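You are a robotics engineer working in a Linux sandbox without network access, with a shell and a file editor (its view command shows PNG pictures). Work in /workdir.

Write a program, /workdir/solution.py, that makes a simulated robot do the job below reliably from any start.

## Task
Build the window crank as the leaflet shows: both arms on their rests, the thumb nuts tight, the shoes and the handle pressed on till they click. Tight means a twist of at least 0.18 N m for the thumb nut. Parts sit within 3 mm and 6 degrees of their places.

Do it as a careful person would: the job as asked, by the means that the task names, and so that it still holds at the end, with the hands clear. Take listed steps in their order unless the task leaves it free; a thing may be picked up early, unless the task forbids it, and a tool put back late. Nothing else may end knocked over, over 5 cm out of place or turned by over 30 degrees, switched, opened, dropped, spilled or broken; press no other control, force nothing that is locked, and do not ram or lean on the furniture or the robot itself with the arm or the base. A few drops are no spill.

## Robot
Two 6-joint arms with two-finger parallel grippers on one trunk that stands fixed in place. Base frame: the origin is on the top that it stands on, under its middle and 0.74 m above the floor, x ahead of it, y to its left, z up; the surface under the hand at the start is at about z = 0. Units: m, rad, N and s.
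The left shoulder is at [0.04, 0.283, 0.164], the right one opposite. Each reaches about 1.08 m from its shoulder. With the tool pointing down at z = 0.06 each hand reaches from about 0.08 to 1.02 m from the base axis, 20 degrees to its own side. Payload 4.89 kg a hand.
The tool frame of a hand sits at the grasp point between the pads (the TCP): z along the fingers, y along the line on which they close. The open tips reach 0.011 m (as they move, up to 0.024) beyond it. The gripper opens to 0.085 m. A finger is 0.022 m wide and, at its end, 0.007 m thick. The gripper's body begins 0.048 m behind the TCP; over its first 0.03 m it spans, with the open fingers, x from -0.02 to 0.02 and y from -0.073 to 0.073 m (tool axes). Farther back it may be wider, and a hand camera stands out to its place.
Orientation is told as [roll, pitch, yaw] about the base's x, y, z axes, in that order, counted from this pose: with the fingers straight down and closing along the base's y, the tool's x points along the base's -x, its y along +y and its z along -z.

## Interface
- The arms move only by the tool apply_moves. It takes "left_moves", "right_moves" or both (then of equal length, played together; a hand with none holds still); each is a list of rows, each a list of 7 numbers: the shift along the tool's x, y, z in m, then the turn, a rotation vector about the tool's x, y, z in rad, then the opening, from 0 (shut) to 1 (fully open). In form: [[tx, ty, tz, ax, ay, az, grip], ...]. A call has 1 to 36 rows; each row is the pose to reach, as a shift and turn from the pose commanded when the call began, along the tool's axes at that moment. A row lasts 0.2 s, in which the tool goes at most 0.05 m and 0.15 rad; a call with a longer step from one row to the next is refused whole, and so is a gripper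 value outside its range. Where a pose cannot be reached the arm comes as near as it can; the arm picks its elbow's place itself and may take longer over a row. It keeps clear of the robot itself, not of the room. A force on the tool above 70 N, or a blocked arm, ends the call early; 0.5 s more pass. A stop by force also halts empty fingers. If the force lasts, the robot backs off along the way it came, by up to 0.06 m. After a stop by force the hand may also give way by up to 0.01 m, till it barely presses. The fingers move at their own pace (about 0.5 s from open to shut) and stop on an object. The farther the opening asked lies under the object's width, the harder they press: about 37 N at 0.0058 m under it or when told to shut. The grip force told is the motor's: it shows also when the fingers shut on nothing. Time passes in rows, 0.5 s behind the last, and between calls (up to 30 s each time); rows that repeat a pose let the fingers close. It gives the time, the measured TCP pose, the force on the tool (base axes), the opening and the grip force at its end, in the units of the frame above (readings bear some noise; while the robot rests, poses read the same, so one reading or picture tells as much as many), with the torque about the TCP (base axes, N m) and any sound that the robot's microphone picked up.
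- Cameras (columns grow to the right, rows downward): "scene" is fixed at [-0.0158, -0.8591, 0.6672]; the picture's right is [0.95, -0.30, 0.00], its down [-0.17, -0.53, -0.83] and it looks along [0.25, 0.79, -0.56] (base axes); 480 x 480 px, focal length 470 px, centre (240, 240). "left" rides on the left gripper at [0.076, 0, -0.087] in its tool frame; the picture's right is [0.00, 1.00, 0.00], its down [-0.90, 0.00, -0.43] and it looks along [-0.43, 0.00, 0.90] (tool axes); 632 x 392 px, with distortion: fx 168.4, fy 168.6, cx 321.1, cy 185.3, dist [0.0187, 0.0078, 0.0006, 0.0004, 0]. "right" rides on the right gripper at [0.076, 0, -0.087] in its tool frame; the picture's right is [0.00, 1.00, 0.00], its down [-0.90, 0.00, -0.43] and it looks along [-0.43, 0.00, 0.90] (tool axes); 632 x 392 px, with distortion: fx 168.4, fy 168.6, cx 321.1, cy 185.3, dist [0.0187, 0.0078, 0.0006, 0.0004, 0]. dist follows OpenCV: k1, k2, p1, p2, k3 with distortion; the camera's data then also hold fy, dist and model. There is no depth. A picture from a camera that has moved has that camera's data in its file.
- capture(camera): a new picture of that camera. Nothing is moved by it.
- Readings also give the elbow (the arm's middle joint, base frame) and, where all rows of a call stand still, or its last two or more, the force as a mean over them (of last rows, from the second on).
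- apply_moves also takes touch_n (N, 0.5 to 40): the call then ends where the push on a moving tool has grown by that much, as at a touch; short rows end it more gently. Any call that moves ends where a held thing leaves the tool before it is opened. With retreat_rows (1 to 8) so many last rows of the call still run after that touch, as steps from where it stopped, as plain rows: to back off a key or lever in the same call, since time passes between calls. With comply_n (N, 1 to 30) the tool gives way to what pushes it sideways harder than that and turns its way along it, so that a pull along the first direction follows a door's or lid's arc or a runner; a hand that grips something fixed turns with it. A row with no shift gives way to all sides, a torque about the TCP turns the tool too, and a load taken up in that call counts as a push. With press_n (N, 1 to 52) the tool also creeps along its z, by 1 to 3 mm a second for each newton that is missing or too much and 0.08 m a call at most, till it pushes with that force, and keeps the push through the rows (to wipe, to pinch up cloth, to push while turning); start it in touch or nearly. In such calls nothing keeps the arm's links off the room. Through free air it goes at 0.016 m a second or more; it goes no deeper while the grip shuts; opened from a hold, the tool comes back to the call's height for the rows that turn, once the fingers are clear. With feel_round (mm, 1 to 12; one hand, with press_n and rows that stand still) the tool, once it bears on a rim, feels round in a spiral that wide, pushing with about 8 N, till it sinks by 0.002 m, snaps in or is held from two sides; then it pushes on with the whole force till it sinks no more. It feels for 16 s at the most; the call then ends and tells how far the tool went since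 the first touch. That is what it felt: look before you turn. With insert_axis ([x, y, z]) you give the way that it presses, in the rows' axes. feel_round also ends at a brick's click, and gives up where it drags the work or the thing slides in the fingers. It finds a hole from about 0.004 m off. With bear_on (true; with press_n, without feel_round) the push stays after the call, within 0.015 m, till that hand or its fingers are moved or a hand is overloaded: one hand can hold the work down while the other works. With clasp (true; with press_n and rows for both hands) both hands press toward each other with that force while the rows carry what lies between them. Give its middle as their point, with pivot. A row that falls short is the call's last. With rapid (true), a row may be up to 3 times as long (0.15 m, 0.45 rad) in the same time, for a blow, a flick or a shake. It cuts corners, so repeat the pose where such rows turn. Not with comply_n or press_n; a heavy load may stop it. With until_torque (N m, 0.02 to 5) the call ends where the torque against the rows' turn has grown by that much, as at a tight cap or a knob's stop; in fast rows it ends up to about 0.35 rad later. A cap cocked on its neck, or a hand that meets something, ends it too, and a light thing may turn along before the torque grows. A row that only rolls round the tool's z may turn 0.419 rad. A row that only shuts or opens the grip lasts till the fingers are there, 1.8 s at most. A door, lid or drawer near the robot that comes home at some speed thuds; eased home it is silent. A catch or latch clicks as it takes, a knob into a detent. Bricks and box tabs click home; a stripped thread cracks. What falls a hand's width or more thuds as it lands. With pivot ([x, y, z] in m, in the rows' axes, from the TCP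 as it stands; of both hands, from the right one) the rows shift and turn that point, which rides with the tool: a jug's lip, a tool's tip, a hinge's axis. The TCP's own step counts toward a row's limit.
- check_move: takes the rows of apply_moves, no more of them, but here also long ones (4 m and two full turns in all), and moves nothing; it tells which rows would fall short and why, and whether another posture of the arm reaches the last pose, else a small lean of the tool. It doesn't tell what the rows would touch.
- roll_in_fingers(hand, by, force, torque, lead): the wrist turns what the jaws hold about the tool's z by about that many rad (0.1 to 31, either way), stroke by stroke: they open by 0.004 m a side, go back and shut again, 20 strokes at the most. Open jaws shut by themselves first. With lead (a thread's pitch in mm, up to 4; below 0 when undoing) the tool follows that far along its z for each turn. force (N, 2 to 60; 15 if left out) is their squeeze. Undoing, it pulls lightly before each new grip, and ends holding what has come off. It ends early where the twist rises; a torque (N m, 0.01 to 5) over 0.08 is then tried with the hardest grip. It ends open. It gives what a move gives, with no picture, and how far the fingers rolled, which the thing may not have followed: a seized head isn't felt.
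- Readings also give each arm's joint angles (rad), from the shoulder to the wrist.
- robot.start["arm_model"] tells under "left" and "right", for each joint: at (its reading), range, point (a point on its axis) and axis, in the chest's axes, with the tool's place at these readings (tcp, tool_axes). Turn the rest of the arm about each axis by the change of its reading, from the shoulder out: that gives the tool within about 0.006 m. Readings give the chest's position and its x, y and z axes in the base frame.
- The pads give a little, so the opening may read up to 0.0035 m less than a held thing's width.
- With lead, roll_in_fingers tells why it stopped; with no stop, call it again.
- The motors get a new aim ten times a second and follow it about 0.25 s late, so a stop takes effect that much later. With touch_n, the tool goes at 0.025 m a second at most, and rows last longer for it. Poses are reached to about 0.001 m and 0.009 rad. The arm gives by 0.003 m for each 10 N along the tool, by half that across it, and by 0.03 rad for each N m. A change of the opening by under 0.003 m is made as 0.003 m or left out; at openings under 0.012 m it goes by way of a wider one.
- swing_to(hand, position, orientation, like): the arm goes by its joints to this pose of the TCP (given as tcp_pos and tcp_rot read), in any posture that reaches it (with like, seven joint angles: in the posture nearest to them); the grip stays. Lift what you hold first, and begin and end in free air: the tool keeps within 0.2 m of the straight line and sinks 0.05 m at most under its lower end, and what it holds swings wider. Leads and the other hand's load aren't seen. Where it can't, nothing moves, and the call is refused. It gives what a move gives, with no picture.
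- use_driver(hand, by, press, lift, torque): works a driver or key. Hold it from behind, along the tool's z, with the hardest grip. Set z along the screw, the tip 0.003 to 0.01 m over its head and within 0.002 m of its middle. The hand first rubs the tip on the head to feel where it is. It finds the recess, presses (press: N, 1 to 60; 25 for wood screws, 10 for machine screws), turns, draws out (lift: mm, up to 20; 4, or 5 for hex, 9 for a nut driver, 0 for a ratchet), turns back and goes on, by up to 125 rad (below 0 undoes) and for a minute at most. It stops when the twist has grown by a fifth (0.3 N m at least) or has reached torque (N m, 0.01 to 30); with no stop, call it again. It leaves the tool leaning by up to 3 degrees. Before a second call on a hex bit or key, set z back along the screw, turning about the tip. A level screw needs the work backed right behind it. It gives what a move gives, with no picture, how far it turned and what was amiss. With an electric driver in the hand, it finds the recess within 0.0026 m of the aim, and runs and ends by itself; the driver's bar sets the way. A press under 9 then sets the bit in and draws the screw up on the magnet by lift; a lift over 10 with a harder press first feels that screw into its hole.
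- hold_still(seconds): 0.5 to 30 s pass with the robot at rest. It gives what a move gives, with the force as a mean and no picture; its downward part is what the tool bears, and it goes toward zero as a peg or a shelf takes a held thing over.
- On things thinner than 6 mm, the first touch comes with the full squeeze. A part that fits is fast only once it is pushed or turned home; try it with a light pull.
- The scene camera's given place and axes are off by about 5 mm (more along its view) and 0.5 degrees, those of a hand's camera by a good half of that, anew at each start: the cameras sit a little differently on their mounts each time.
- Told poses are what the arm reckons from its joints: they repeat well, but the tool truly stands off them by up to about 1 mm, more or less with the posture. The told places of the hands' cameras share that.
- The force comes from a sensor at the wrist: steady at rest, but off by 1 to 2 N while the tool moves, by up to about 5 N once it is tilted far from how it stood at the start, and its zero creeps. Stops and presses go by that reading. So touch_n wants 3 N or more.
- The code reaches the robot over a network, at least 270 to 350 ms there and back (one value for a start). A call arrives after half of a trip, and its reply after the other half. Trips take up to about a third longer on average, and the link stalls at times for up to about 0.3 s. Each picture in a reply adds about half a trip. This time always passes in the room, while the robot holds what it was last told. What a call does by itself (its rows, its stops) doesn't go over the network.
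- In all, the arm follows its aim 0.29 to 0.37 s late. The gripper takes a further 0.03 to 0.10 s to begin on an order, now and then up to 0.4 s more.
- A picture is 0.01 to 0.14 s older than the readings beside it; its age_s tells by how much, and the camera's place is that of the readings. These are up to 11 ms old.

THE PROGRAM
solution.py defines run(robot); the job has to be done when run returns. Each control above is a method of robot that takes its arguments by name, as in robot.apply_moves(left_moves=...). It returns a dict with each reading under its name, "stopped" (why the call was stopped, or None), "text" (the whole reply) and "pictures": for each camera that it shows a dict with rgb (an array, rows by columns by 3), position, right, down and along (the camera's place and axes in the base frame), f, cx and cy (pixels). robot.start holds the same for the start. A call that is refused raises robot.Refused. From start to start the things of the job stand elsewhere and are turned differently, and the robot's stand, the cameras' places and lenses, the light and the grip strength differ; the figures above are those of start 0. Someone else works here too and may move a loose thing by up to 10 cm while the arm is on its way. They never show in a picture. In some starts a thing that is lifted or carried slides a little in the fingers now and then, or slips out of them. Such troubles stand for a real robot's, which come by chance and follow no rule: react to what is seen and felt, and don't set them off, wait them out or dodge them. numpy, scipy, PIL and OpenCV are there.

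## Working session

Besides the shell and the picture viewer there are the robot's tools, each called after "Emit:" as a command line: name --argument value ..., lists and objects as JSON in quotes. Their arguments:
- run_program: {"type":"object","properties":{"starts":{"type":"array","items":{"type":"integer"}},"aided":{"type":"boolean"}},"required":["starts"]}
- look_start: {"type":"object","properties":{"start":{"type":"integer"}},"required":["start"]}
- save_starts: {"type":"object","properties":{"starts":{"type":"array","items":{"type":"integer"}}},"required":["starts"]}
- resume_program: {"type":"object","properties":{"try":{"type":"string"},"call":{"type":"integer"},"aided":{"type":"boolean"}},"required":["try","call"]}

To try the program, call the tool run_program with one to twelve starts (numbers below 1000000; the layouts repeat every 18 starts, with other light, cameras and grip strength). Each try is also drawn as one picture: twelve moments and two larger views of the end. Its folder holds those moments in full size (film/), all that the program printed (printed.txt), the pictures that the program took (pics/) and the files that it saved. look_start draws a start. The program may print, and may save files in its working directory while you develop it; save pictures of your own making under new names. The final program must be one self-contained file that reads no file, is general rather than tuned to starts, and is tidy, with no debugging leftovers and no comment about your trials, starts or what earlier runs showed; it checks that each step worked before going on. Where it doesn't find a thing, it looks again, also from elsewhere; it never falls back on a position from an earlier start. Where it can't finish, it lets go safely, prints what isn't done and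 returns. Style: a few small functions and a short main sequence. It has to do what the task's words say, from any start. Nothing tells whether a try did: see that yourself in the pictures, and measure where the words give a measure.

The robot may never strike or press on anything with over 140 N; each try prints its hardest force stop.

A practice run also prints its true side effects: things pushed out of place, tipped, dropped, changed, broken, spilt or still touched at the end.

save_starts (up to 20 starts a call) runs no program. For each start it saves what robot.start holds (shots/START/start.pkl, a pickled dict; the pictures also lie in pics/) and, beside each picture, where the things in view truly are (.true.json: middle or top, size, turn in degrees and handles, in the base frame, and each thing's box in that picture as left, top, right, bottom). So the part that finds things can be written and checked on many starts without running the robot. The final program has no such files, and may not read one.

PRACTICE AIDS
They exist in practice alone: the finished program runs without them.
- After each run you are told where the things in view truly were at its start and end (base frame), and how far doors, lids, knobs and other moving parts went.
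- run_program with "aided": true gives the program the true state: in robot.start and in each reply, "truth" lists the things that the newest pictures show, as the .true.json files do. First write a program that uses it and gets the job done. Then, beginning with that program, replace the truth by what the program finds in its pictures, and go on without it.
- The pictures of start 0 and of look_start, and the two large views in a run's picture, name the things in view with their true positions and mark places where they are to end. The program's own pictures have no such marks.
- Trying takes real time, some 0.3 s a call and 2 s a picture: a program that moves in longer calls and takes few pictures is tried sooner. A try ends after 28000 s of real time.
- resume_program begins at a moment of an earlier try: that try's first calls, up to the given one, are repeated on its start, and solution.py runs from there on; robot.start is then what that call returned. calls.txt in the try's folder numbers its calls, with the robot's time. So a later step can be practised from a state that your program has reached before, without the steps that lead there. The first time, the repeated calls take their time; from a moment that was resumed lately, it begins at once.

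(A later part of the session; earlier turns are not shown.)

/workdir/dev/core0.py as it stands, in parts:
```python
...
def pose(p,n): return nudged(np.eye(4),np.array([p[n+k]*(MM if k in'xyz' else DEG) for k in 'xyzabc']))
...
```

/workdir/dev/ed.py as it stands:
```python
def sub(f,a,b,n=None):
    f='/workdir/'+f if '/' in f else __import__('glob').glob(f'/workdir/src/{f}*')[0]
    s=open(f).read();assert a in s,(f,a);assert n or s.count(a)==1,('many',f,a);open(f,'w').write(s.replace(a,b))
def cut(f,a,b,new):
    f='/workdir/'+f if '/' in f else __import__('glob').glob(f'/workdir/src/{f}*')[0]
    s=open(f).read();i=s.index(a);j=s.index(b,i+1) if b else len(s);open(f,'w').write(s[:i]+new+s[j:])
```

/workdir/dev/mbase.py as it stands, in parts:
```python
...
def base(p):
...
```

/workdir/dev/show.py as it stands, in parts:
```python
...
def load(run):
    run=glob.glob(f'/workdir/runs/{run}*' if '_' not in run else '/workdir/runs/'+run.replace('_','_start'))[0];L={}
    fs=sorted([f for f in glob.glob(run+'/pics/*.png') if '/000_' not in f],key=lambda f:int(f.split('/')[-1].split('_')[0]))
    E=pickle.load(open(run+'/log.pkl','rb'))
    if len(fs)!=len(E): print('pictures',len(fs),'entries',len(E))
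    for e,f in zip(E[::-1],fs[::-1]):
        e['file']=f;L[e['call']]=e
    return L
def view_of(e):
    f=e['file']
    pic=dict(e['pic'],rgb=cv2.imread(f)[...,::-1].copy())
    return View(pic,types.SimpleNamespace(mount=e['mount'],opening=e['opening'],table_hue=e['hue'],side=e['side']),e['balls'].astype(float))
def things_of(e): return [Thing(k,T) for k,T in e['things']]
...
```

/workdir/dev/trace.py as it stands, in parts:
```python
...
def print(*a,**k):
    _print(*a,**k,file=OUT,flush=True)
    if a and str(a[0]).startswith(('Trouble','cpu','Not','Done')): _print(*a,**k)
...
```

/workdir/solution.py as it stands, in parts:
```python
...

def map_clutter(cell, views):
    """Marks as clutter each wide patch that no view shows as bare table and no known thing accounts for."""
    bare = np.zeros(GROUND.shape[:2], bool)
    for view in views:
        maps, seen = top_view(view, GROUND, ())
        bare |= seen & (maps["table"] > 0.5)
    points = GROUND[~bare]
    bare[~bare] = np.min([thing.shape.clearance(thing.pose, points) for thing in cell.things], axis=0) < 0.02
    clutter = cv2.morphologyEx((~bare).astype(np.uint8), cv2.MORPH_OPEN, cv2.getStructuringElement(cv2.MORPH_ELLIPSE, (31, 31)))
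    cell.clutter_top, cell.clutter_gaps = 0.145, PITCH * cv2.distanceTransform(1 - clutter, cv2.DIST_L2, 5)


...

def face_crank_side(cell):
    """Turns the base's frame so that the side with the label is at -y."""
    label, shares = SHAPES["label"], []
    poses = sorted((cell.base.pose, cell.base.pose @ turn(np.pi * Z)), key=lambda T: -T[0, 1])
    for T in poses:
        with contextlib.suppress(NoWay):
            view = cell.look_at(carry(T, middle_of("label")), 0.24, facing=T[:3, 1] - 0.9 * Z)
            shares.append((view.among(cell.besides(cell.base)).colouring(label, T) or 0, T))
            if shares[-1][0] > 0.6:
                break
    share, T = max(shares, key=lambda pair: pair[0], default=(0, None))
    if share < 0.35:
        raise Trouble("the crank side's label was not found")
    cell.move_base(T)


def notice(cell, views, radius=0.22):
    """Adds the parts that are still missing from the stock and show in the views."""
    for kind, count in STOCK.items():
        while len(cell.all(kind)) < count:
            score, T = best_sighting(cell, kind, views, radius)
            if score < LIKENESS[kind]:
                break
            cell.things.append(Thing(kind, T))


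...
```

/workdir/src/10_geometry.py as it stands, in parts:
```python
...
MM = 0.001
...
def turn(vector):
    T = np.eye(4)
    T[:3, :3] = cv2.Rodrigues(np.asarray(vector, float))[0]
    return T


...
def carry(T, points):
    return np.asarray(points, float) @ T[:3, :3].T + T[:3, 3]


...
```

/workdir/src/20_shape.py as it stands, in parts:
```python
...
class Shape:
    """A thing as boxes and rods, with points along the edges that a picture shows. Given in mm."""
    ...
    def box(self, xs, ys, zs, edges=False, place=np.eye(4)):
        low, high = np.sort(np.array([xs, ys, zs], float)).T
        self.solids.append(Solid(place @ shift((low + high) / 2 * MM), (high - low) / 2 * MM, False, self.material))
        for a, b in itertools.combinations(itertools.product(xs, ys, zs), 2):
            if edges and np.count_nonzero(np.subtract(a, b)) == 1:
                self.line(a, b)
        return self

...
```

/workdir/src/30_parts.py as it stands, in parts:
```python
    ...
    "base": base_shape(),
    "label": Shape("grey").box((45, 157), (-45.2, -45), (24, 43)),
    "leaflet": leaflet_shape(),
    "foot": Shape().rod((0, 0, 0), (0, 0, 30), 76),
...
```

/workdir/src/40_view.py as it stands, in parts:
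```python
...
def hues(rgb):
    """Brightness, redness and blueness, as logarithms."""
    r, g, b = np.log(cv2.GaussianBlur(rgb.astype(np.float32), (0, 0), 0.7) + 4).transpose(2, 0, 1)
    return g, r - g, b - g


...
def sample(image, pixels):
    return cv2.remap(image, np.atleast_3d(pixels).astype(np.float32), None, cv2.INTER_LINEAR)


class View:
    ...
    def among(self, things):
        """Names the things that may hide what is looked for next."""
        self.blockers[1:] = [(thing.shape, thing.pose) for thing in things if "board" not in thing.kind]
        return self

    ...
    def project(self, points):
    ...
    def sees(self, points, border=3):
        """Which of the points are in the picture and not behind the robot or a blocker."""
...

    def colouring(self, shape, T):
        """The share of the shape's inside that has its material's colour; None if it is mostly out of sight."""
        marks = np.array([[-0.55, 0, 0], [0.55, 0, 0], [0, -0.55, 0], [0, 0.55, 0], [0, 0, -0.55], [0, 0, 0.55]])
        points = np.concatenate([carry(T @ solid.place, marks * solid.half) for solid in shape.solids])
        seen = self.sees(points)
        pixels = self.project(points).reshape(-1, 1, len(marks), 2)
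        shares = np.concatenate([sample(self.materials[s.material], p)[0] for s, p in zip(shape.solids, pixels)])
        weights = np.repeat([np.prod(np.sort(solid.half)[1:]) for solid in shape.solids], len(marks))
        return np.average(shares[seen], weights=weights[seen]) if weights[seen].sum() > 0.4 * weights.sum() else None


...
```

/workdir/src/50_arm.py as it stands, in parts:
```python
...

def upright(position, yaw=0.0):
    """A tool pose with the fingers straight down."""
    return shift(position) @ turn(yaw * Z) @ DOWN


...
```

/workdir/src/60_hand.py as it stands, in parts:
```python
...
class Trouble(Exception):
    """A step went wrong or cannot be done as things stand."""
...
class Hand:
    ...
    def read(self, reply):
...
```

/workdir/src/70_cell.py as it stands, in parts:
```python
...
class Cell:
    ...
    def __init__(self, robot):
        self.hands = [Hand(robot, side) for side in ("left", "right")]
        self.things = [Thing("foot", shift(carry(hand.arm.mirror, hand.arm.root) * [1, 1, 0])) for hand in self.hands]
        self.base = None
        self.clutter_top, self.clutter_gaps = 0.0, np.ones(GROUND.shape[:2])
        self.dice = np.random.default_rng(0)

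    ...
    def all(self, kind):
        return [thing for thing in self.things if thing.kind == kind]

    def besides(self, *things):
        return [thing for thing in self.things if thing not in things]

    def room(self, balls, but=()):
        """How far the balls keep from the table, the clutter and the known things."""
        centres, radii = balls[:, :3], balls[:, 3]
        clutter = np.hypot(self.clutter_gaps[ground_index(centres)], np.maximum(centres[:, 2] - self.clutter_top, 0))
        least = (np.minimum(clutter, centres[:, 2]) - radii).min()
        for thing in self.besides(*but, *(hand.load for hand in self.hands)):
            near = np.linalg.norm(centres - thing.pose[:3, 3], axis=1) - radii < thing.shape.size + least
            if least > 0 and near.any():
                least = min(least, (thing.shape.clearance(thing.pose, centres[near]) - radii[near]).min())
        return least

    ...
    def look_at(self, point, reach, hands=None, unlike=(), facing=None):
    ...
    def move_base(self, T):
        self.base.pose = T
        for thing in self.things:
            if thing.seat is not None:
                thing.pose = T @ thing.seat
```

```bash
cd /workdir; cat src/90_job.py dev/trace.py dev/ed.py
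```

```text
# ---------------------------------------------------------------- building

STUDS = (-31.5 * MM, 31.5 * MM)
PIN = shift(0.1265, 0, 0.0113)  # a shoe's seat on its arm


def check_base(cell, view):
    skew = view.hand.skew
    T, sureness = refit(cell, cell.base, view, (1.5, 1.5, 0.3, 0.03, 0.03, 0.3), cell.base.pose @ skew)
    if sureness < 0.2:
        raise Trouble("the base is no longer where it was")
    cell.move_base(T @ inv(skew))


def check_seat(cell, part, view, leeway):
    """Notes how a built-in part really sits. Returns how well the view bears that out."""
    base = cell.base.pose @ view.hand.skew
    T, sureness = refit(cell, part, view, leeway, base @ part.seat, axes=base[:3, :3])
    part.seat = inv(base) @ T
    cell.move_base(cell.base.pose)
    return sureness


def way_in(cell, kind):
    """The direction in which a part goes on."""
    return cell.base.pose[:3, 1] if kind == "handle" else -Z


def tool_for(cell, hand, seat, back=0.0):
    """The tool pose that holds the load so far short of its seat."""
    return shift(-back * way_in(cell, hand.load.kind)) @ cell.base.pose @ hand.skew @ seat @ inv(hand.hold)


def short_of(cell, hand, seat):
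    """How far the load still is from its seat."""
    return (tool_for(cell, hand, seat) - hand.pose)[:3, 3] @ way_in(cell, hand.load.kind)


def bring(cell, kind, seats, hover, drop=0.0):
    """Fetches a part, holds it so far short of one of its seats, and looks at it and the base from there."""
    hand, _, goal = fetch(cell, kind, [(0, cell.base.pose @ shift(drop * Z) @ seat) for seat in seats])
    seat = shift(-drop * Z) @ inv(cell.base.pose) @ goal
    cell.travel(hand, tool_for(cell, hand, seat, hover), [tool_for(cell, hand, seat, drop)])
    view = cell.look(hand)
    check_base(cell, view)
    check_hold(cell, hand, view)
    hand.heard = ""
    return hand, seat, view


def enter(cell, hand, seat, entry, depth=0.008):
    """Starts the load on its stud, pin or shaft, and feels for the hole if it meets something early."""
    hand.settle(tool_for(cell, hand, seat, entry + 0.005))
    touched = hand.glide(tool_for(cell, hand, seat, entry - depth), 1 * MM, touch_n=5)
    if touched and short_of(cell, hand, seat) > entry - 0.006:
        hand.press(8, way_in(cell, hand.load.kind), feel_round=4)


def leave(cell, hand, seat):
    part = hand.load
    hand.let_go()
    part.seat = seat
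    cell.move_base(cell.base.pose)
    back_out(hand, 0.045)
    return part


def confirm(cell, hand, part, leeway):
    view = cell.look(hand)
    check_base(cell, view)
    seat = part.seat
    check_seat(cell, part, view, leeway)
    part.seat = seat
    cell.move_base(cell.base.pose)


def spun(seat):
    return [seat @ turn(spin * DEG * Z) for spin in SPINS]


def set_in(cell, kind, seats, entry, drop=0.0):
    hand, seat, _ = bring(cell, kind, seats, max(entry + 0.012, 0.05), drop)
    enter(cell, hand, seat, entry)
    hand.glide(shift((drop - 0.003 - short_of(cell, hand, seat)) * Z) @ hand.aim, 2 * MM, touch_n=8)
    print(f"   short {short_of(cell, hand, seat) / MM:.1f}")
    if short_of(cell, hand, seat) > drop + 0.0035:
        raise Trouble(f"the {kind} does not go down to its seat")
    confirm(cell, hand, leave(cell, hand, seat), (0.5, 0.5, 2, 1, 1, 1.5))


def screw_nut(cell, x):
    hand, seat, _ = bring(cell, "nut", spun(shift(x, 0, 0.1115)), 0.021)
    enter(cell, hand, seat, 0.0126)
    for _ in range(6):
        hand.read(hand.robot.roll_in_fingers(hand=hand.side, by=31, force=20, torque=0.27, lead=1.5))
        hand.aim = hand.pose
        if "torque asked for" in hand.reply["text"]:
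            break
    print(f"   short {short_of(cell, hand, seat) / MM:.1f}")
    confirm(cell, hand, leave(cell, hand, seat), (0.3, 0.3, 3, 0.5, 0.5, 0.5))


def press_on(cell, hand, seat, entry):
    """Slides the load on and pushes harder and harder until it clicks."""
    enter(cell, hand, seat, entry, entry - 0.002)
    if short_of(cell, hand, seat) > entry / 2:
        raise Trouble(f"the {hand.load.kind} does not go on")
    start = hand.aim
    for depth in np.arange(1, 15, 1.5):
        hand.follow([shift(depth * MM * way_in(cell, hand.load.kind)) @ start] * 3)
        push = -hand.force @ way_in(cell, hand.load.kind)
        print(f"   {short_of(cell, hand, seat) / MM:.1f}:{push:.0f}", end="")
        if "snap" in hand.heard or push > 35:
            break
    print()
    if "snap" not in hand.heard:
        raise Trouble(f"the {hand.load.kind} did not click")
    hand.glide(hand.pose)


def fit_shoe(cell, x):
    arm = min(cell.all("arm"), key=lambda arm: abs(arm.seat[0, 3] - x))
    hand, seat, view = bring(cell, "shoe", spun(arm.seat @ PIN), 0.025)
    check_seat(cell, arm, view, (0.4, 0.4, 0.3, 0.05, 0.05, 1.5))
    seat[:3, 3] = (arm.seat @ PIN)[:3, 3]
    press_on(cell, hand, seat, 0.011)
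    confirm(cell, hand, leave(cell, hand, seat), (0.5, 1, 2, 0.5, 0.5, 0.5))


def fit_handle(cell):
    worm, hanging = cell.all("worm")[0], frame([0, -0.052, 0.08], X, -Z)
    hand, seat, view = bring(cell, "handle", [hanging @ turn(roll * DEG * Y) for roll in (-60, 60, -75, 75)], 0.024)
    check_seat(cell, worm, view, (0.7, 1, 0.3, 0.3, 0.1, 1))
    axis = worm.seat @ shift(0, 0, -0.08)
    press_on(cell, hand, axis @ seat, 0.014)
    confirm(cell, hand, leave(cell, hand, axis @ hanging), (1, 2, 1, 1, 8, 1))


STEPS = [
    ("the worm", lambda cell: set_in(cell, "worm", [shift(0, 0, 0.08)], 0.016)),
    *(("a bushing", lambda cell, x=x: set_in(cell, "bushing", spun(shift(x, 0, 0.0715)), 0.0472, 0.018)) for x in STUDS),
    *(("an arm", lambda cell, x=x: set_in(cell, "arm", [shift(x, 0, 0.0777) @ turn(np.pi * (x < 0) * Z)], 0.035)) for x in STUDS),
    ("the cover", lambda cell: set_in(cell, "cover", [shift(0, 0, 0.082) @ turn(a * Z) for a in (0, np.pi)], 0.0307)),
    *(("a nut", lambda cell, x=x: screw_nut(cell, x)) for x in STUDS),
    *(("a shoe", lambda cell, x=x: fit_shoe(cell, x)) for x in STUDS),
    ("the handle", fit_handle),
]


def free_hands(cell):
    """Backs both hands away from the work, and lays down what they still hold."""
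    for hand in cell.hands:
        with contextlib.suppress(Trouble):
            if hand.load:
                put_back(cell, hand)
            elif hand.pose[2, 3] < 0.14:
                cell.drive(hand, straight(hand.aim, shift(0.04 * Z) @ hand.aim, 0.02))


def attempt(cell, step, tries=6):
    for left in reversed(range(tries)):
        try:
            return step(cell)
        except Trouble as trouble:
            print(f"Trouble: {trouble}")
            free_hands(cell)
            if not left:
                raise

# ================= dev tracing (not part of the final program)
import pickle,time,traceback,os,glob
np.set_printoptions(suppress=True,linewidth=170,precision=1)
CALLS=[0];TRUTH=[None];LOG=[];VERB=int(os.environ.get('VERB',1))
OUT=open('trace.txt','w');_print=print
def print(*a,**k):
    _print(*a,**k,file=OUT,flush=True)
    if a and str(a[0]).startswith(('Trouble','cpu','Not','Done')): _print(*a,**k)
class Rec:
    def __init__(s,r): s.r=r;s.start=r.start;s.Refused=r.Refused
    def __getattr__(s,n):
        def f(**k):
            d=getattr(s.r,n)(**k);CALLS[0]+=1
            if n=='capture': TRUTH[0]=d.get('truth')
            side=k.get('hand') or k.get('camera') or ('left' if 'left_moves' in k else 'right')
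            opts={a:b for a,b in k.items() if not a.endswith('_moves') and a not in('insert_axis','hand','by','force','torque','lead')}
            if n!='capture' and (d['stopped'] or n[:4]=='roll' or (opts and list(opts)!=['touch_n']) or d.get('heard')):
                extra=[l.split('; the commanded')[0].replace('the force on the tool changed by as much as was asked','touch') for l in d['text'].split('\n') if not l.startswith(('left_','right_','clock','chest','truth','stops so far')) and 'joints allow' not in l]
                print(f"  #{CALLS[0]} {n[:5]} {side[0]} {opts} p{np.array(d[side+'_tcp_pos'])*1e3} f{np.array(d[side+'_force'])} o{d[side+'_opening']*1e3:.1f}",' | '.join(extra)[:420])
            return d
        return f
def pose_text(T): return f"{T[:3,3]*1e3} tilt{angle_between(T[:3,2],Z)/DEG:.0f}"
def wrap(name,after):
    f=globals()[name]
    def g(*a,**k):
        t=time.process_time();r=f(*a,**k);after(r,time.process_time()-t,*a,**k);return r
    globals()[name]=g
def off(kind,T,R=np.eye(3)):
    tr=TRUTH[0]
    if not tr: return ''
    while isinstance(tr,dict): tr=tr.get('things') or list(tr.values())[0]
    sk=SHAPES[kind].skin;m=carry(T,(sk.min(0)+sk.max(0))/2);c=[t for t in tr if kind in t['name'] and 'board' not in t['name']]
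    if not c: return ''
    t=min(c,key=lambda t:np.linalg.norm(t['centre']-m));return f" ERR{(m-t['centre'])@R*1e3} t{t.get('tilt')}/{angle_between(T[:3,2],Z)/DEG:.0f}"
_ch=check_hold
def check_hold(cell,hand,view):
    tip=hand.pose@shift(0,0,.02);T0=hand.load.pose;t=time.process_time();_ch(cell,hand,view);T=hand.load.pose;d=difference(inv(tip)@T@inv(T0)@tip,np.eye(4));sh=hand.load.shape
    print(f"  #{CALLS[0]} HOLD {hand.load.kind} x{hand.hold[0,3]*1e3:.0f} d{d[:3]*1e3} r{d[3:]/DEG} ev{evidence(sh,T0,[view]):.0f}>{evidence(sh,T,[view]):.0f}{off(hand.load.kind,T,tip[:3,:3])} {time.process_time()-t:.0f}s");LOG[-1]['fits'].append((hand.load.kind,T));LOG[-1]['still']=T0
def _refit(r,t,cell,thing,view,leeway,start=None,**k):
    d=difference(r[0],thing.pose if start is None else start)
    if 'axes' in k: d=np.r_[d[:3]@k['axes'],d[3:]@k['axes']]
    print(f"  #{CALLS[0]} refit {thing.kind}{' held' if 'axes' in k else ''} d{d[:3]*1e3} r{d[3:]/DEG} s{r[1]:.2f}{off(thing.kind,r[0],k.get('axes',np.eye(3)))}");LOG[-1]['fits'].append((thing.kind,r[0]))
wrap('refit',_refit)
def _inspect(r,t,cell,part):
    print(f" #{CALLS[0]} inspect {part.kind} {r} {pose_text(part.pose)} {t:.0f}s{off(part.kind,part.pose)}")
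    for e in LOG[-2:]: e['fits'].append((part.kind,part.pose))
wrap('inspect',_inspect)
wrap('plan',lambda r,t,cell,part,g,goals:print(f"  plan {part.kind} {t:.0f}s",r and f"{r.hand.side} cost{r.grip.cost:.1f} lean{angle_between((part.pose@r.grip.tool)[:3,2],-Z)/DEG:.0f}/{angle_between((r.goal@r.grip.tool)[:3,2],-Z)/DEG:.0f} goal{pose_text(r.goal)}"))
wrap('pick',lambda r,t,cell,part,hand,grip:print(f"  #{CALLS[0]} picked o{hand.opening*1e3:.1f}"))
wrap('calibrate',lambda r,t,cell,hand:print(f" cal {hand.side} skew{difference(hand.skew,np.eye(4))[:3]*1e3} base{cell.base.pose[:3,3]*1e3} yaw{rotvec(cell.base.pose)[2]/DEG:.1f}"))
wrap('notice',lambda r,t,cell,*a,**k:print(f" #{CALLS[0]} notice {t:.0f}s",*[f"{p.kind[:3]}{(p.middle[:2]*1e3).round().astype(int)}" for p in cell.things if p.kind in STOCK and p.seat is None]))
_look=Cell.look
def look(self,hand):
    v=_look(self,hand);pic=dict(v.picture);pic['rgb']=None
    LOG.append(dict(call=CALLS[0],pic=pic,side=hand.side,opening=hand.opening,mount=hand.mount,hue=hand.table_hue,balls=v.balls.astype(np.float32),pose=hand.pose,things=[(t.kind,t.pose) for t in self.things],fits=[],truth=TRUTH[0]))
    return v
Cell.look=look
def checkpoint(cell,k):
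    pickle.dump(dict(k=k,calls=CALLS[0],things=[(t.kind,[n for n,s in SHAPES.items() if s is t.shape][0],t.pose,t.seat) for t in cell.things],gaps=cell.clutter_gaps.astype(np.float16),
        hands=[dict(mount=h.mount,table_hue=h.table_hue,skew=h.skew,gap=h.gap,aim=h.aim,arm=vars(h.arm)) for h in cell.hands]),open(f'ck{k}.pkl','wb'))
    print(f"== step {k} at call {CALLS[0]}")
def restore(robot,path):
    c=pickle.load(open(path,'rb'));CALLS[0]=c['calls']
    if 'arm_model' not in robot.start:
        s=pickle.load(open('/workdir/shots/0/start.pkl','rb'));robot.start=dict(robot.start,arm_model=s['arm_model'])
    cell=Cell(robot);cell.things=[]
    for kind,sh,pose,seat in c['things']:
        t=Thing(kind,pose);t.shape=SHAPES[sh];t.seat=seat;cell.things.append(t)
    cell.base=cell.all('base')[0];cell.clutter_top,cell.clutter_gaps=.145,c['gaps'].astype(float)
    for h,d in zip(cell.hands,c['hands']): vars(h.arm).update(d.pop('arm'));vars(h).update(d)
    return cell,c['k']
def run(robot):
    robot=Rec(robot)
    try:
        if RESUME: cell,k0=restore(robot,RESUME)
        else: cell=Cell(robot);get_to_know(cell);k0=0
        for k,(name,step) in enumerate(STEPS):
            if k>=k0 and k<STOP: checkpoint(cell,k);print(name);attempt(cell,step)
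        checkpoint(cell,min(STOP,len(STEPS)))
        if 'experiment' in globals(): experiment(cell)
    except Exception as e: print(traceback.format_exc()[-1500:]);_print('FAILED',repr(e),traceback.format_exc()[-500:]*(not isinstance(e,Trouble)))
    finally: pickle.dump(LOG,open('log.pkl','wb'));print('cpu',round(time.process_time()),'calls',CALLS[0]);OUT.close()
def sub(f,a,b,n=None):
    f='/workdir/'+f if '/' in f else __import__('glob').glob(f'/workdir/src/{f}*')[0]
    s=open(f).read();assert a in s,(f,a);assert n or s.count(a)==1,('many',f,a);open(f,'w').write(s.replace(a,b))
def cut(f,a,b,new):
    f='/workdir/'+f if '/' in f else __import__('glob').glob(f'/workdir/src/{f}*')[0]
    s=open(f).read();i=s.index(a);j=s.index(b,i+1) if b else len(s);open(f,'w').write(s[:i]+new+s[j:])
```

View /workdir/start0/pics/000_scene.png

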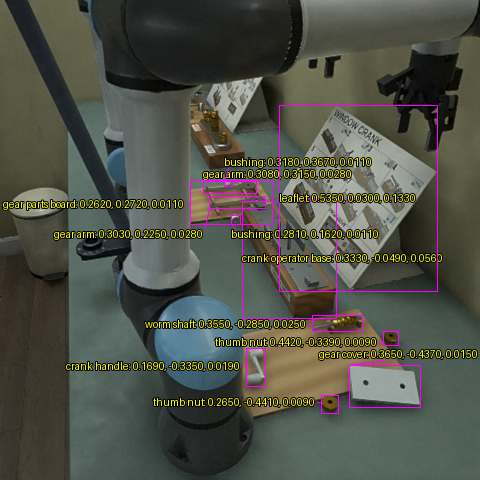

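```bash
cd /workdir; ls; ls runs | tail -30; ls dev; cat dev/show.py; ls shots | head -50
```

```text
__pycache__
dev
mk
old
pics
py
runs
shots
solution.py
src
start0
tab.py
007_start24
007_start25
007_start26
008_start27
008_start28
008_start29
008_start30
008_start31
008_start32
008_start33
008_start34
008_start35
009_start2
010_start2
011_start2
012_start2
013_start2
014_start2
015_start2
016_start2
017_start2
018_start2
019_start2
020_start2
021_start36
021_start43
022_start36
022_start39
022_start41
022_start43
ba.py
cal.pkl
calall.py
col.py
collect.py
core.py
core0.py
ed.py
ex.py
fake.py
mbase.py
mkworld.py
mparts.py
pbase.pkl
probe.py
probe_h.py
sheet.py
show.py
t1.py
th.py
thold.py
tmeasure.py
top.py
tplan.py
trace.py
v.py
why.py
world0.pkl
world1.pkl
world10.pkl
world11.pkl
world12.pkl
world13.pkl
world14.pkl
world15.pkl
world16.pkl
world17.pkl
world2.pkl
world3.pkl
world4.pkl
world5.pkl
world6.pkl
world7.pkl
world8.pkl
world9.pkl
x1.py
# show.py RUN call[:zoomwidth] ... ; draws the fits of these pictures
exec(open('/workdir/dev/core.py').read())
np.set_printoptions(suppress=True,linewidth=170,precision=1)
def load(run):
    run=glob.glob(f'/workdir/runs/{run}*' if '_' not in run else '/workdir/runs/'+run.replace('_','_start'))[0];L={}
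    fs=sorted([f for f in glob.glob(run+'/pics/*.png') if '/000_' not in f],key=lambda f:int(f.split('/')[-1].split('_')[0]))
    E=pickle.load(open(run+'/log.pkl','rb'))
    if len(fs)!=len(E): print('pictures',len(fs),'entries',len(E))
    for e,f in zip(E[::-1],fs[::-1]):
        e['file']=f;L[e['call']]=e
    return L
def view_of(e):
    f=e['file']
    pic=dict(e['pic'],rgb=cv2.imread(f)[...,::-1].copy())
    return View(pic,types.SimpleNamespace(mount=e['mount'],opening=e['opening'],table_hue=e['hue'],side=e['side']),e['balls'].astype(float))
def things_of(e): return [Thing(k,T) for k,T in e['things']]
if __name__=='__main__':
    L=load(sys.argv[1]);ims=[]
    for a in sys.argv[2:]:
        c,*o=a.split(':');e=L[int(c)];v=view_of(e);items=[(SHAPES[k],T) for k,T in e['fits']]
        if 'n' in o: items=[]
        if 'all' in o: items=[(SHAPES[k],T) for k,T in e['things'] if k!='foot']
        w=[int(x) for x in o if x.isdigit()]
        if w:
            P=carry(e['fits'][-1][1],middle_of(e['fits'][-1][0])) if e['fits'] and 't' not in o else carry(v.tool,[0,0,.04])
            im=draw(v,items,P,w[0],w[0]*392/632,632/w[0]);im=cv2.resize(im,(632,392))
        else:
            P=carry(v.camera,[-.03,.06,1]);im=draw(v,items,P,632,392,1)
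        cv2.putText(im,a,(4,14),0,.5,(255,255,0));ims.append(im)
    save('/tmp/a.png',grid(ims,2 if len(ims)<5 else 3))
0
1
10
11
12
13
14
15
16
17
2
3
4
5
6
7
8
9
```

```bash
cd /workdir; cat dev/core.py; cat > /tmp/w.py <<'E'
exec(open('/workdir/dev/core.py').read())
ims=[]
for n in range(18):
    s=pickle.load(open(f'shots/{n}/start.pkl','rb'))
    p=s['pictures']['scene']
    xs,ys=np.meshgrid(np.arange(.4,.95,.003),np.arange(-.8,.8,.004),indexing='ij')
    P=np.stack([xs,ys,0*xs],-1)-p['position']
    z=P@p['along'];u=p['f']*(P@p['right'])/z+p['cx'];v=p['f']*(P@p['down'])/z+p['cy']
    im=cv2.remap(p['rgb'],u.astype('f'),v.astype('f'),1)[...,::-1].copy()
    for x in (.6,.7,.8): im[int((x-.4)/.003),::6]=255
    cv2.putText(im,str(n),(4,14),0,.5,(255,255,0));ims.append(im)
cv2.imwrite('/tmp/a.png',np.vstack([np.hstack(ims[i:i+3]) for i in range(0,18,3)]))
E
./py /tmp/w.py
```

```text
import os,gc,glob,pickle,sys,time,types
for f in sorted(glob.glob('/workdir/src/*.py')): exec(compile(open(f).read(),f,'exec'))
NAMES={'crank operator base':'base','gear parts board':'gear board','worm parts board':'worm board','worm shaft':'worm','gear arm':'arm','gear cover':'cover','crank handle':'handle','slide shoe':'shoe','thumb nut':'nut','bushing':'bushing','leaflet':'leaflet'}
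def data(s,cal=True):
    gc.collect()
    d=pickle.load(open(glob.glob(f'/workdir/runs/00[78]_start{s}/data.pkl')[0],'rb'))
    H={k:types.SimpleNamespace(side=k,mount=MOUNT.copy(),arm=Arm(d['start'],k),table_hue=None) for k in('left','right')}
    for e in d['log']:
        h=H[e['side']];h.opening=e['opening']
        if h.table_hue is None: h.table_hue=table_hue(e['pic']['rgb'])
        B=[]
        for g,q in zip(H.values(),e['angles']): B+=g.arm.chain(q)[1:3 if g is h else 4]
        e['v']=View(e['pic'],h,np.concatenate(B)+[0,0,0,.012])
    d['H']=H;d['get']=lambda k:[t for t in d['truth'] if NAMES.get(t['name'])==k]
    d['views']=lambda tag,side=None:[e['v'] for e in d['log'] if e['tag']==tag and side in(None,e['side'])]
    b=d['get']('base')[0];d['B']=shift(*b['centre'][:2],0)@turn(b['yaw']*DEG*Z)
    if cal:
        for k,h in H.items(): h.base=fit(SHAPES['base'],d['B'],d['views']('cal',k),(5,5,.5,.1,.1,2),(6,4,3,2,1.5,1.5),calibrate=True)
    return d
def draw(v,items,P,w,h,z,gain=None):
    rgb=v.picture['rgb'];gain=gain or min(2,110/np.median(rgb[:200]))
    u0=np.round(v.project(np.array(P,float))-[w/2,h/2]);M=np.array([[1/z,0,u0[0]],[0,1/z,u0[1]]])
    im=np.clip(cv2.warpAffine(rgb,M,(int(w*z),int(h*z)),flags=cv2.INTER_CUBIC|cv2.WARP_INVERSE_MAP)*float(gain),0,255).astype(np.uint8)
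    for sh,T in items:
        Q=v.edges(sh,T,1.5)[0]
        for q in (v.project(Q)-u0)*z:
            if abs(q).max()<5000: cv2.circle(im,(int(q[0]*8),int(q[1]*8)),6,(255,0,255),-1,16,3)
    return im[::-1,::-1].copy()
def grid(ims,n):
    ims=list(ims)
    while len(ims)%n: ims.append(ims[0]*0)
    return np.vstack([np.hstack(ims[i:i+n]) for i in range(0,len(ims),n)])
def save(n,im): cv2.imwrite(n,np.ascontiguousarray(im[...,::-1]) if im.ndim==3 else im)
np.set_printoptions(suppress=True,linewidth=170,precision=2)
```

View /tmp/a.png

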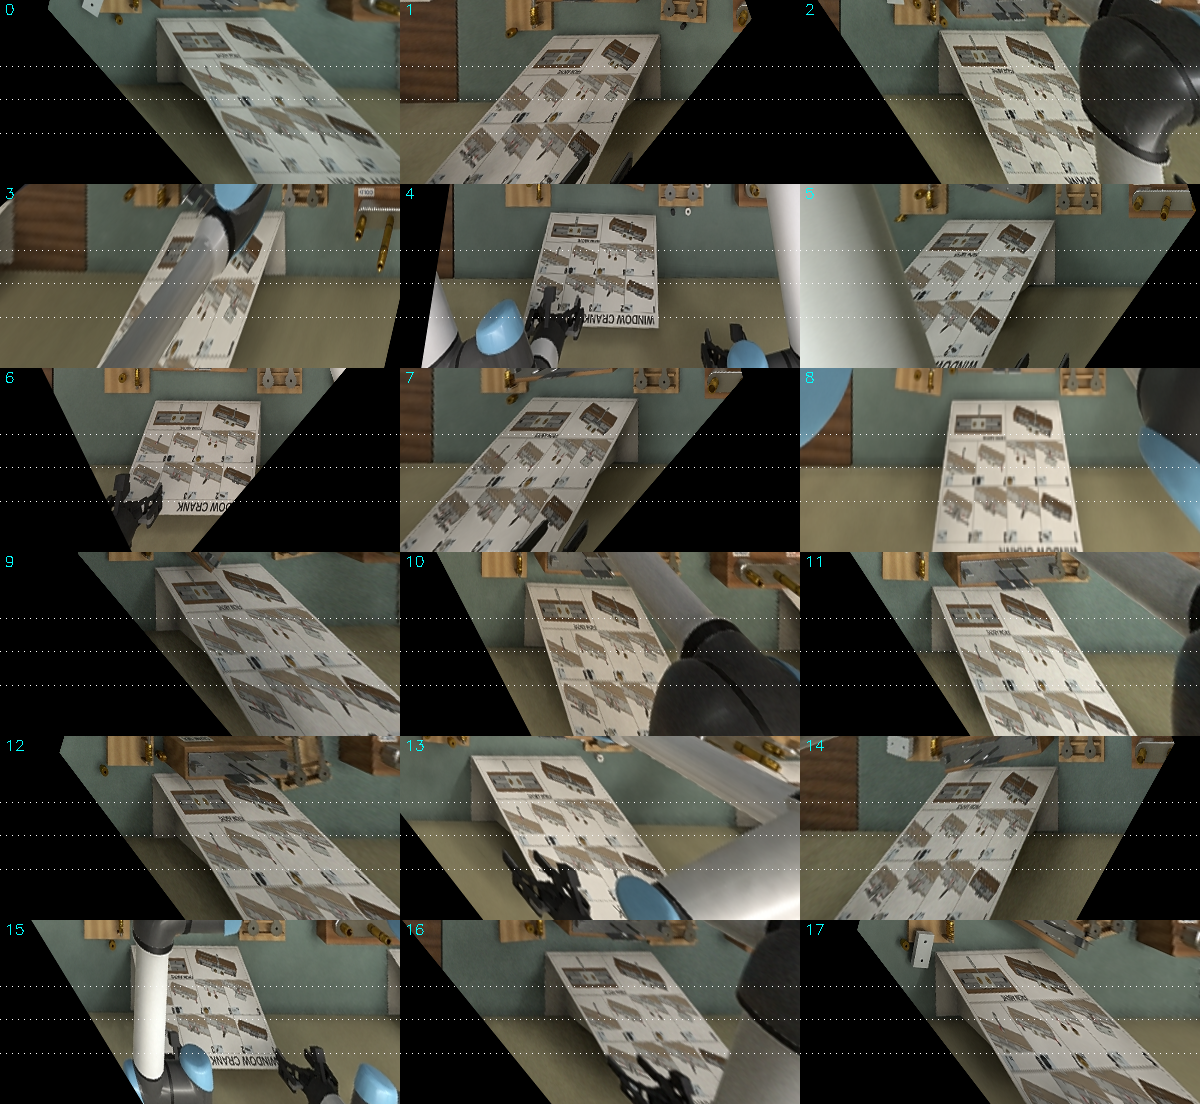

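```bash
cd /workdir; cat > /tmp/w.py <<'E'
import json,glob,numpy as np
for n in range(18):
    fs=glob.glob(f'shots/{n}/pics/*.true.json');T={}
    for f in fs:
        d=json.load(open(f)); d=d if isinstance(d,list) else d.get('things')
        for t in d: T[t['name']]=t
    print(n,[(k[:8],np.round(T[k]['centre'],3).tolist(),T[k].get('yaw')) for k in T if k in('leaflet','crank operator base')])
E
./py /tmp/w.py; ./py dev/show.py 022_41 19:all 21:all 19:n 21:n
```

```text
0 [('crank op', [0.333, -0.049, 0.056], -90.0), ('leaflet', [0.535, 0.03, 0.133], -89.0)]
1 [('crank op', [0.321, 0.015, 0.056], -91.0), ('leaflet', [0.59, 0.02, 0.133], -90.0)]
2 [('crank op', [0.36, -0.048, 0.056], -89.0), ('leaflet', [0.59, -0.03, 0.133], -90.0)]
3 [('crank op', [0.315, 0.111, 0.056], -122.0), ('leaflet', [0.593, 0.119, 0.133], -89.0)]
4 [('crank op', [0.316, 0.018, 0.056], -107.0), ('leaflet', [0.594, 0.012, 0.133], -91.0)]
5 [('crank op', [0.331, 0.011, 0.056], 77.0), ('leaflet', [0.59, 0.02, 0.133], -90.0)]
6 [('crank op', [0.347, 0.022, 0.056], -91.0), ('leaflet', [0.595, 0.038, 0.133], -90.0)]
7 [('crank op', [0.351, -0.076, 0.056], -85.0), ('leaflet', [0.588, -0.062, 0.133], -90.0)]
8 [('crank op', [0.329, 0.023, 0.056], -90.0), ('leaflet', [0.59, 0.02, 0.133], -90.0)]
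9 [('crank op', [0.259, 0.044, 0.056], 137.0), ('leaflet', [0.544, 1.03, 0.133], -90.0)]
10 [('crank op', [0.371, -0.082, 0.056], -91.0), ('leaflet', [0.594, -0.088, 0.133], -91.0)]
11 [('crank op', [0.386, -0.065, 0.056], -87.0), ('leaflet', [0.59, -0.08, 0.133], -90.0)]
12 [('crank op', [0.417, 0.03, 0.056], -89.0), ('leaflet', [0.593, 0.019, 0.133], -89.0)]
13 [('crank op', [0.296, -0.339, 0.056], -93.0), ('leaflet', [0.541, -0.338, 0.133], -89.0)]
14 [('crank op', [0.396, 0.03, 0.056], -81.0), ('leaflet', [0.59, 0.017, 0.133], -89.0)]
15 [('crank op', [0.322, -0.071, 0.056], -75.0), ('leaflet', [0.54, -0.08, 0.133], -90.0)]
16 [('crank op', [0.364, -0.02, 0.056], -93.0), ('leaflet', [0.594, -0.015, 0.133], -90.0)]
17 [('crank op', [0.336, 0.015, 0.056], -115.0), ('leaflet', [0.581, -0.05, 0.133], -89.0)]
```

View /tmp/a.png

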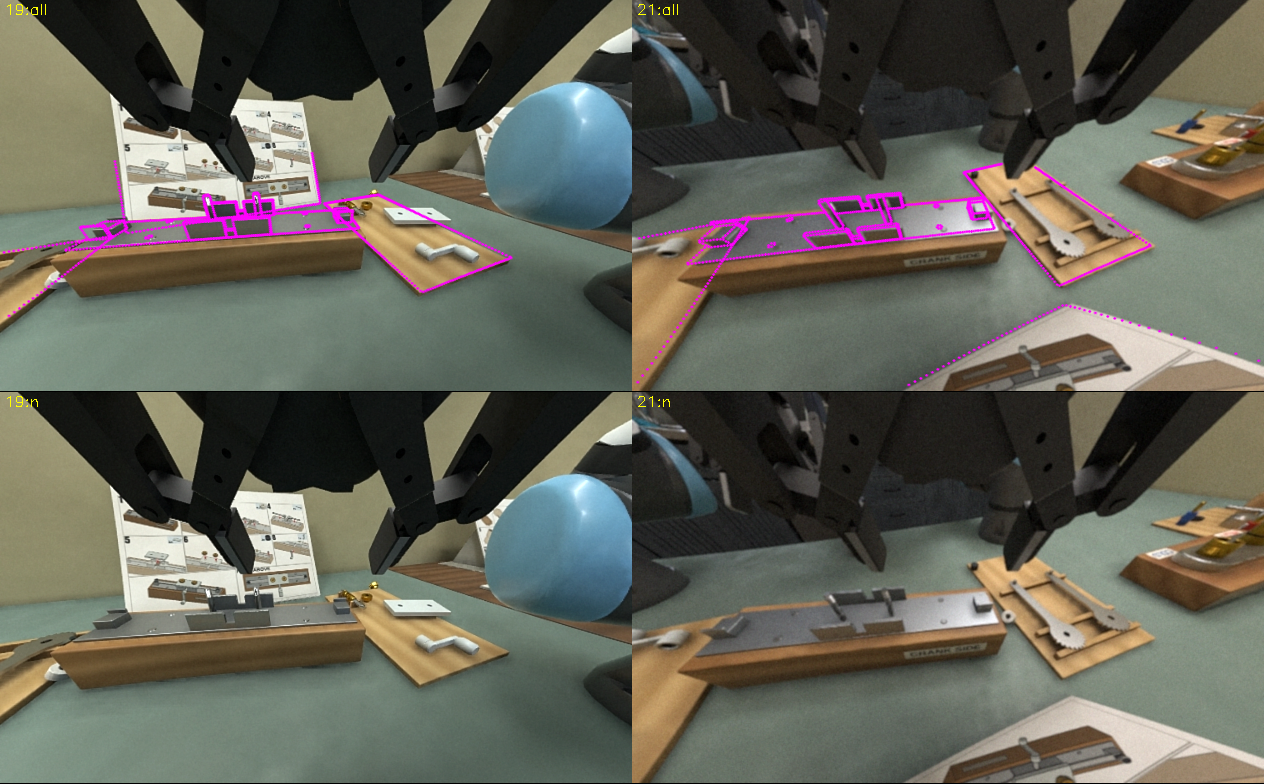

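```bash
cd /workdir; cat > /tmp/w.py <<'E'
sys=__import__('sys');src=open('/workdir/dev/show.py').read().split("if __name__")[0];exec(src)
def paleness(view,T):
    _,red,blue=hues(view.picture['rgb']);shades=[]
    for heights in ((30,33.5,37),(9,13,53)):
        points=carry(T,np.array(list(itertools.product(range(55,150,4),[-45.3],heights)))*MM)
        points=points[view.sees(points)]
        shades.append((len(points),np.median(sample(red,view.project(points)[None])) if len(points) else 0,np.median(sample(blue,view.project(points)[None])) if len(points) else 0))
    return shades
for run in ('022_41','022_39','022_43','022_36','021_36','009_2'):
    try: L=load(run)
    except Exception as e: print(run,e);continue
    for c in sorted(L)[6:9]:
        e=L[c];v=view_of(e);B=[T for k,T in e['things'] if k=='base'][0]
        for T in (B,B@turn(np.pi*Z)):
            if (v.eye-T[:3,3])@T[:3,1]<-.06:
                s=paleness(v.among([t for t in things_of(e) if t.kind!='base']),T);print(run,c,s[0][0],s[1][0],'%.2f %.2f'%(s[1][1]-s[0][1],s[0][2]-s[1][2]))
E
./py /tmp/w.py
```

```text
022_41 19 72 72 -0.03 -0.04
022_41 21 72 72 0.18 0.24
022_39 19 72 72 0.23 0.33
022_43 18 72 72 0.25 0.35
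022_36 18 72 72 0.26 0.34
021_36 18 72 72 0.26 0.34
009_2 18 72 72 0.23 0.32
```

```bash
cd /workdir; python3 - <<'E'
exec(open('dev/ed.py').read())
cut('75','def face_crank_side','def notice','''def shows_label(cell, T):
    """Whether the base, taken at this pose, is paler at the label's place than above and below it."""
    view = cell.look_at(carry(T, [0.1, -0.045, 0.033]), 0.24, facing=T[:3, 1] - 0.9 * Z).among(cell.besides(cell.base))
    redness = []
    for heights in ((30, 33, 37), (9, 13, 53)):
        points = carry(T, MM * np.array(list(itertools.product(range(55, 150, 4), [-45.3], heights))))
        if view.sees(points).mean() < 0.3:
            return False
        redness.append(np.median(sample(hues(view.picture["rgb"])[1], view.project(points[None, view.sees(points)]))))
    return redness[1] - redness[0] > 0.09


def face_crank_side(cell):
    """Turns the base's frame so that the side with the label is at -y."""
    for T in sorted((cell.base.pose, cell.base.pose @ turn(np.pi * Z)), key=lambda T: -T[0, 1]):
        with contextlib.suppress(NoWay):
            if shows_label(cell, T):
                return cell.move_base(T)
    raise Trouble("the crank side's label was not found")


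''')
sub('30','''    "label": Shape("grey").box((45, 157), (-45.2, -45), (24, 43)),\n''','')
cut('40','    def colouring','def fit','\n')
sub('70','''        self.clutter_top, self.clutter_gaps = 0.0''','''        self.wall = 0.63  # how far ahead the bench ends
        self.clutter_top, self.clutter_gaps = 0.0''')
sub('70','"""How far the balls keep from the table, the clutter and the known things."""','"""How far the balls keep from the table, the wall, the clutter and the known things."""')
sub('70','least = (np.minimum(clutter, centres[:, 2]) - radii).min()','least = (np.min([clutter, centres[:, 2], self.wall - centres[:, 0]], axis=0) - radii).min()')
sub('75','''    map_clutter(cell, views)
    face''','''    cell.wall = cell.all("leaflet")[0].pose[0, 3] + 0.16
    map_clutter(cell, views)
    face''')
sub('dev/trace.py',"cell.base=cell.all('base')[0];","cell.base=cell.all('base')[0];cell.wall=cell.all('leaflet')[0].pose[0,3]+.16;")
E
./mk; sed -n 108,128p src/40_view.py; python3 - <<'E'
import pickle,glob
for r in ('022_start39','022_start41','022_start43','022_start36'):
    L=pickle.load(open(f'/workdir/runs/{r}/log.pkl','rb'));print(r,[T[:3,3] for k,T in L[-1]['things'] if k=='leaflet'])
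E
```

```text
RESUME=None
STOP=99

    def edges(self, shape, T, reach):
        """Looks for the shape's edges within reach pixels of where they should be. For each point: its place,
        the pixels that it moves across its edge for a shift, the pixels that it is off, and the edge's clarity."""
        points, tangents = shape.edges(T, self.eye)
        keep = self.sees(points, reach + 2)
        keep[keep] = ~shape.hides(T, points[keep], self.eye).any(0)
        points, tangents = points[keep], tangents[keep]
        if not len(points):
            return points, points, np.zeros(0), np.zeros(0)
        pixels = self.project(points)
        rates = (self.project(points[:, None] + 1e-5 * np.eye(3)) - pixels[:, None]) / 1e-5
        normals = np.einsum("ni,nij->nj", tangents, rates) @ [[0, 1], [-1, 0]]
        normals /= np.linalg.norm(normals, axis=1, keepdims=True) + 1e-9
        offsets = np.arange(-reach - 0.5, reach + 0.6, 0.5)
        slopes = sample(self.slopes, pixels[:, None] + offsets[:, None] * normals[:, None])
        across = slopes[..., :3] * normals[:, None, :1] + slopes[..., 3:] * normals[:, None, 1:]
        strength = np.linalg.norm(across, axis=2)
        before, here, after = strength[:, :-2], strength[:, 1:-1], strength[:, 2:]
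        peaks = np.where((here >= before) & (here >= after), here * np.exp(-(offsets[1:-1] / reach) ** 2), 0)
        best = np.arange(len(points)), peaks.argmax(1)
022_start39 [array([5.02091367e-01, 1.28420777e-01, 1.76735581e-04])]
022_start41 [array([ 4.92227261e-01,  1.69926971e-02, -1.55341959e-06])]
022_start43 [array([ 4.96926360e-01, -6.79411045e-02, -6.45304202e-05])]
022_start36 [array([4.42669932e-01, 2.92778270e-02, 1.18817052e-04])]
```

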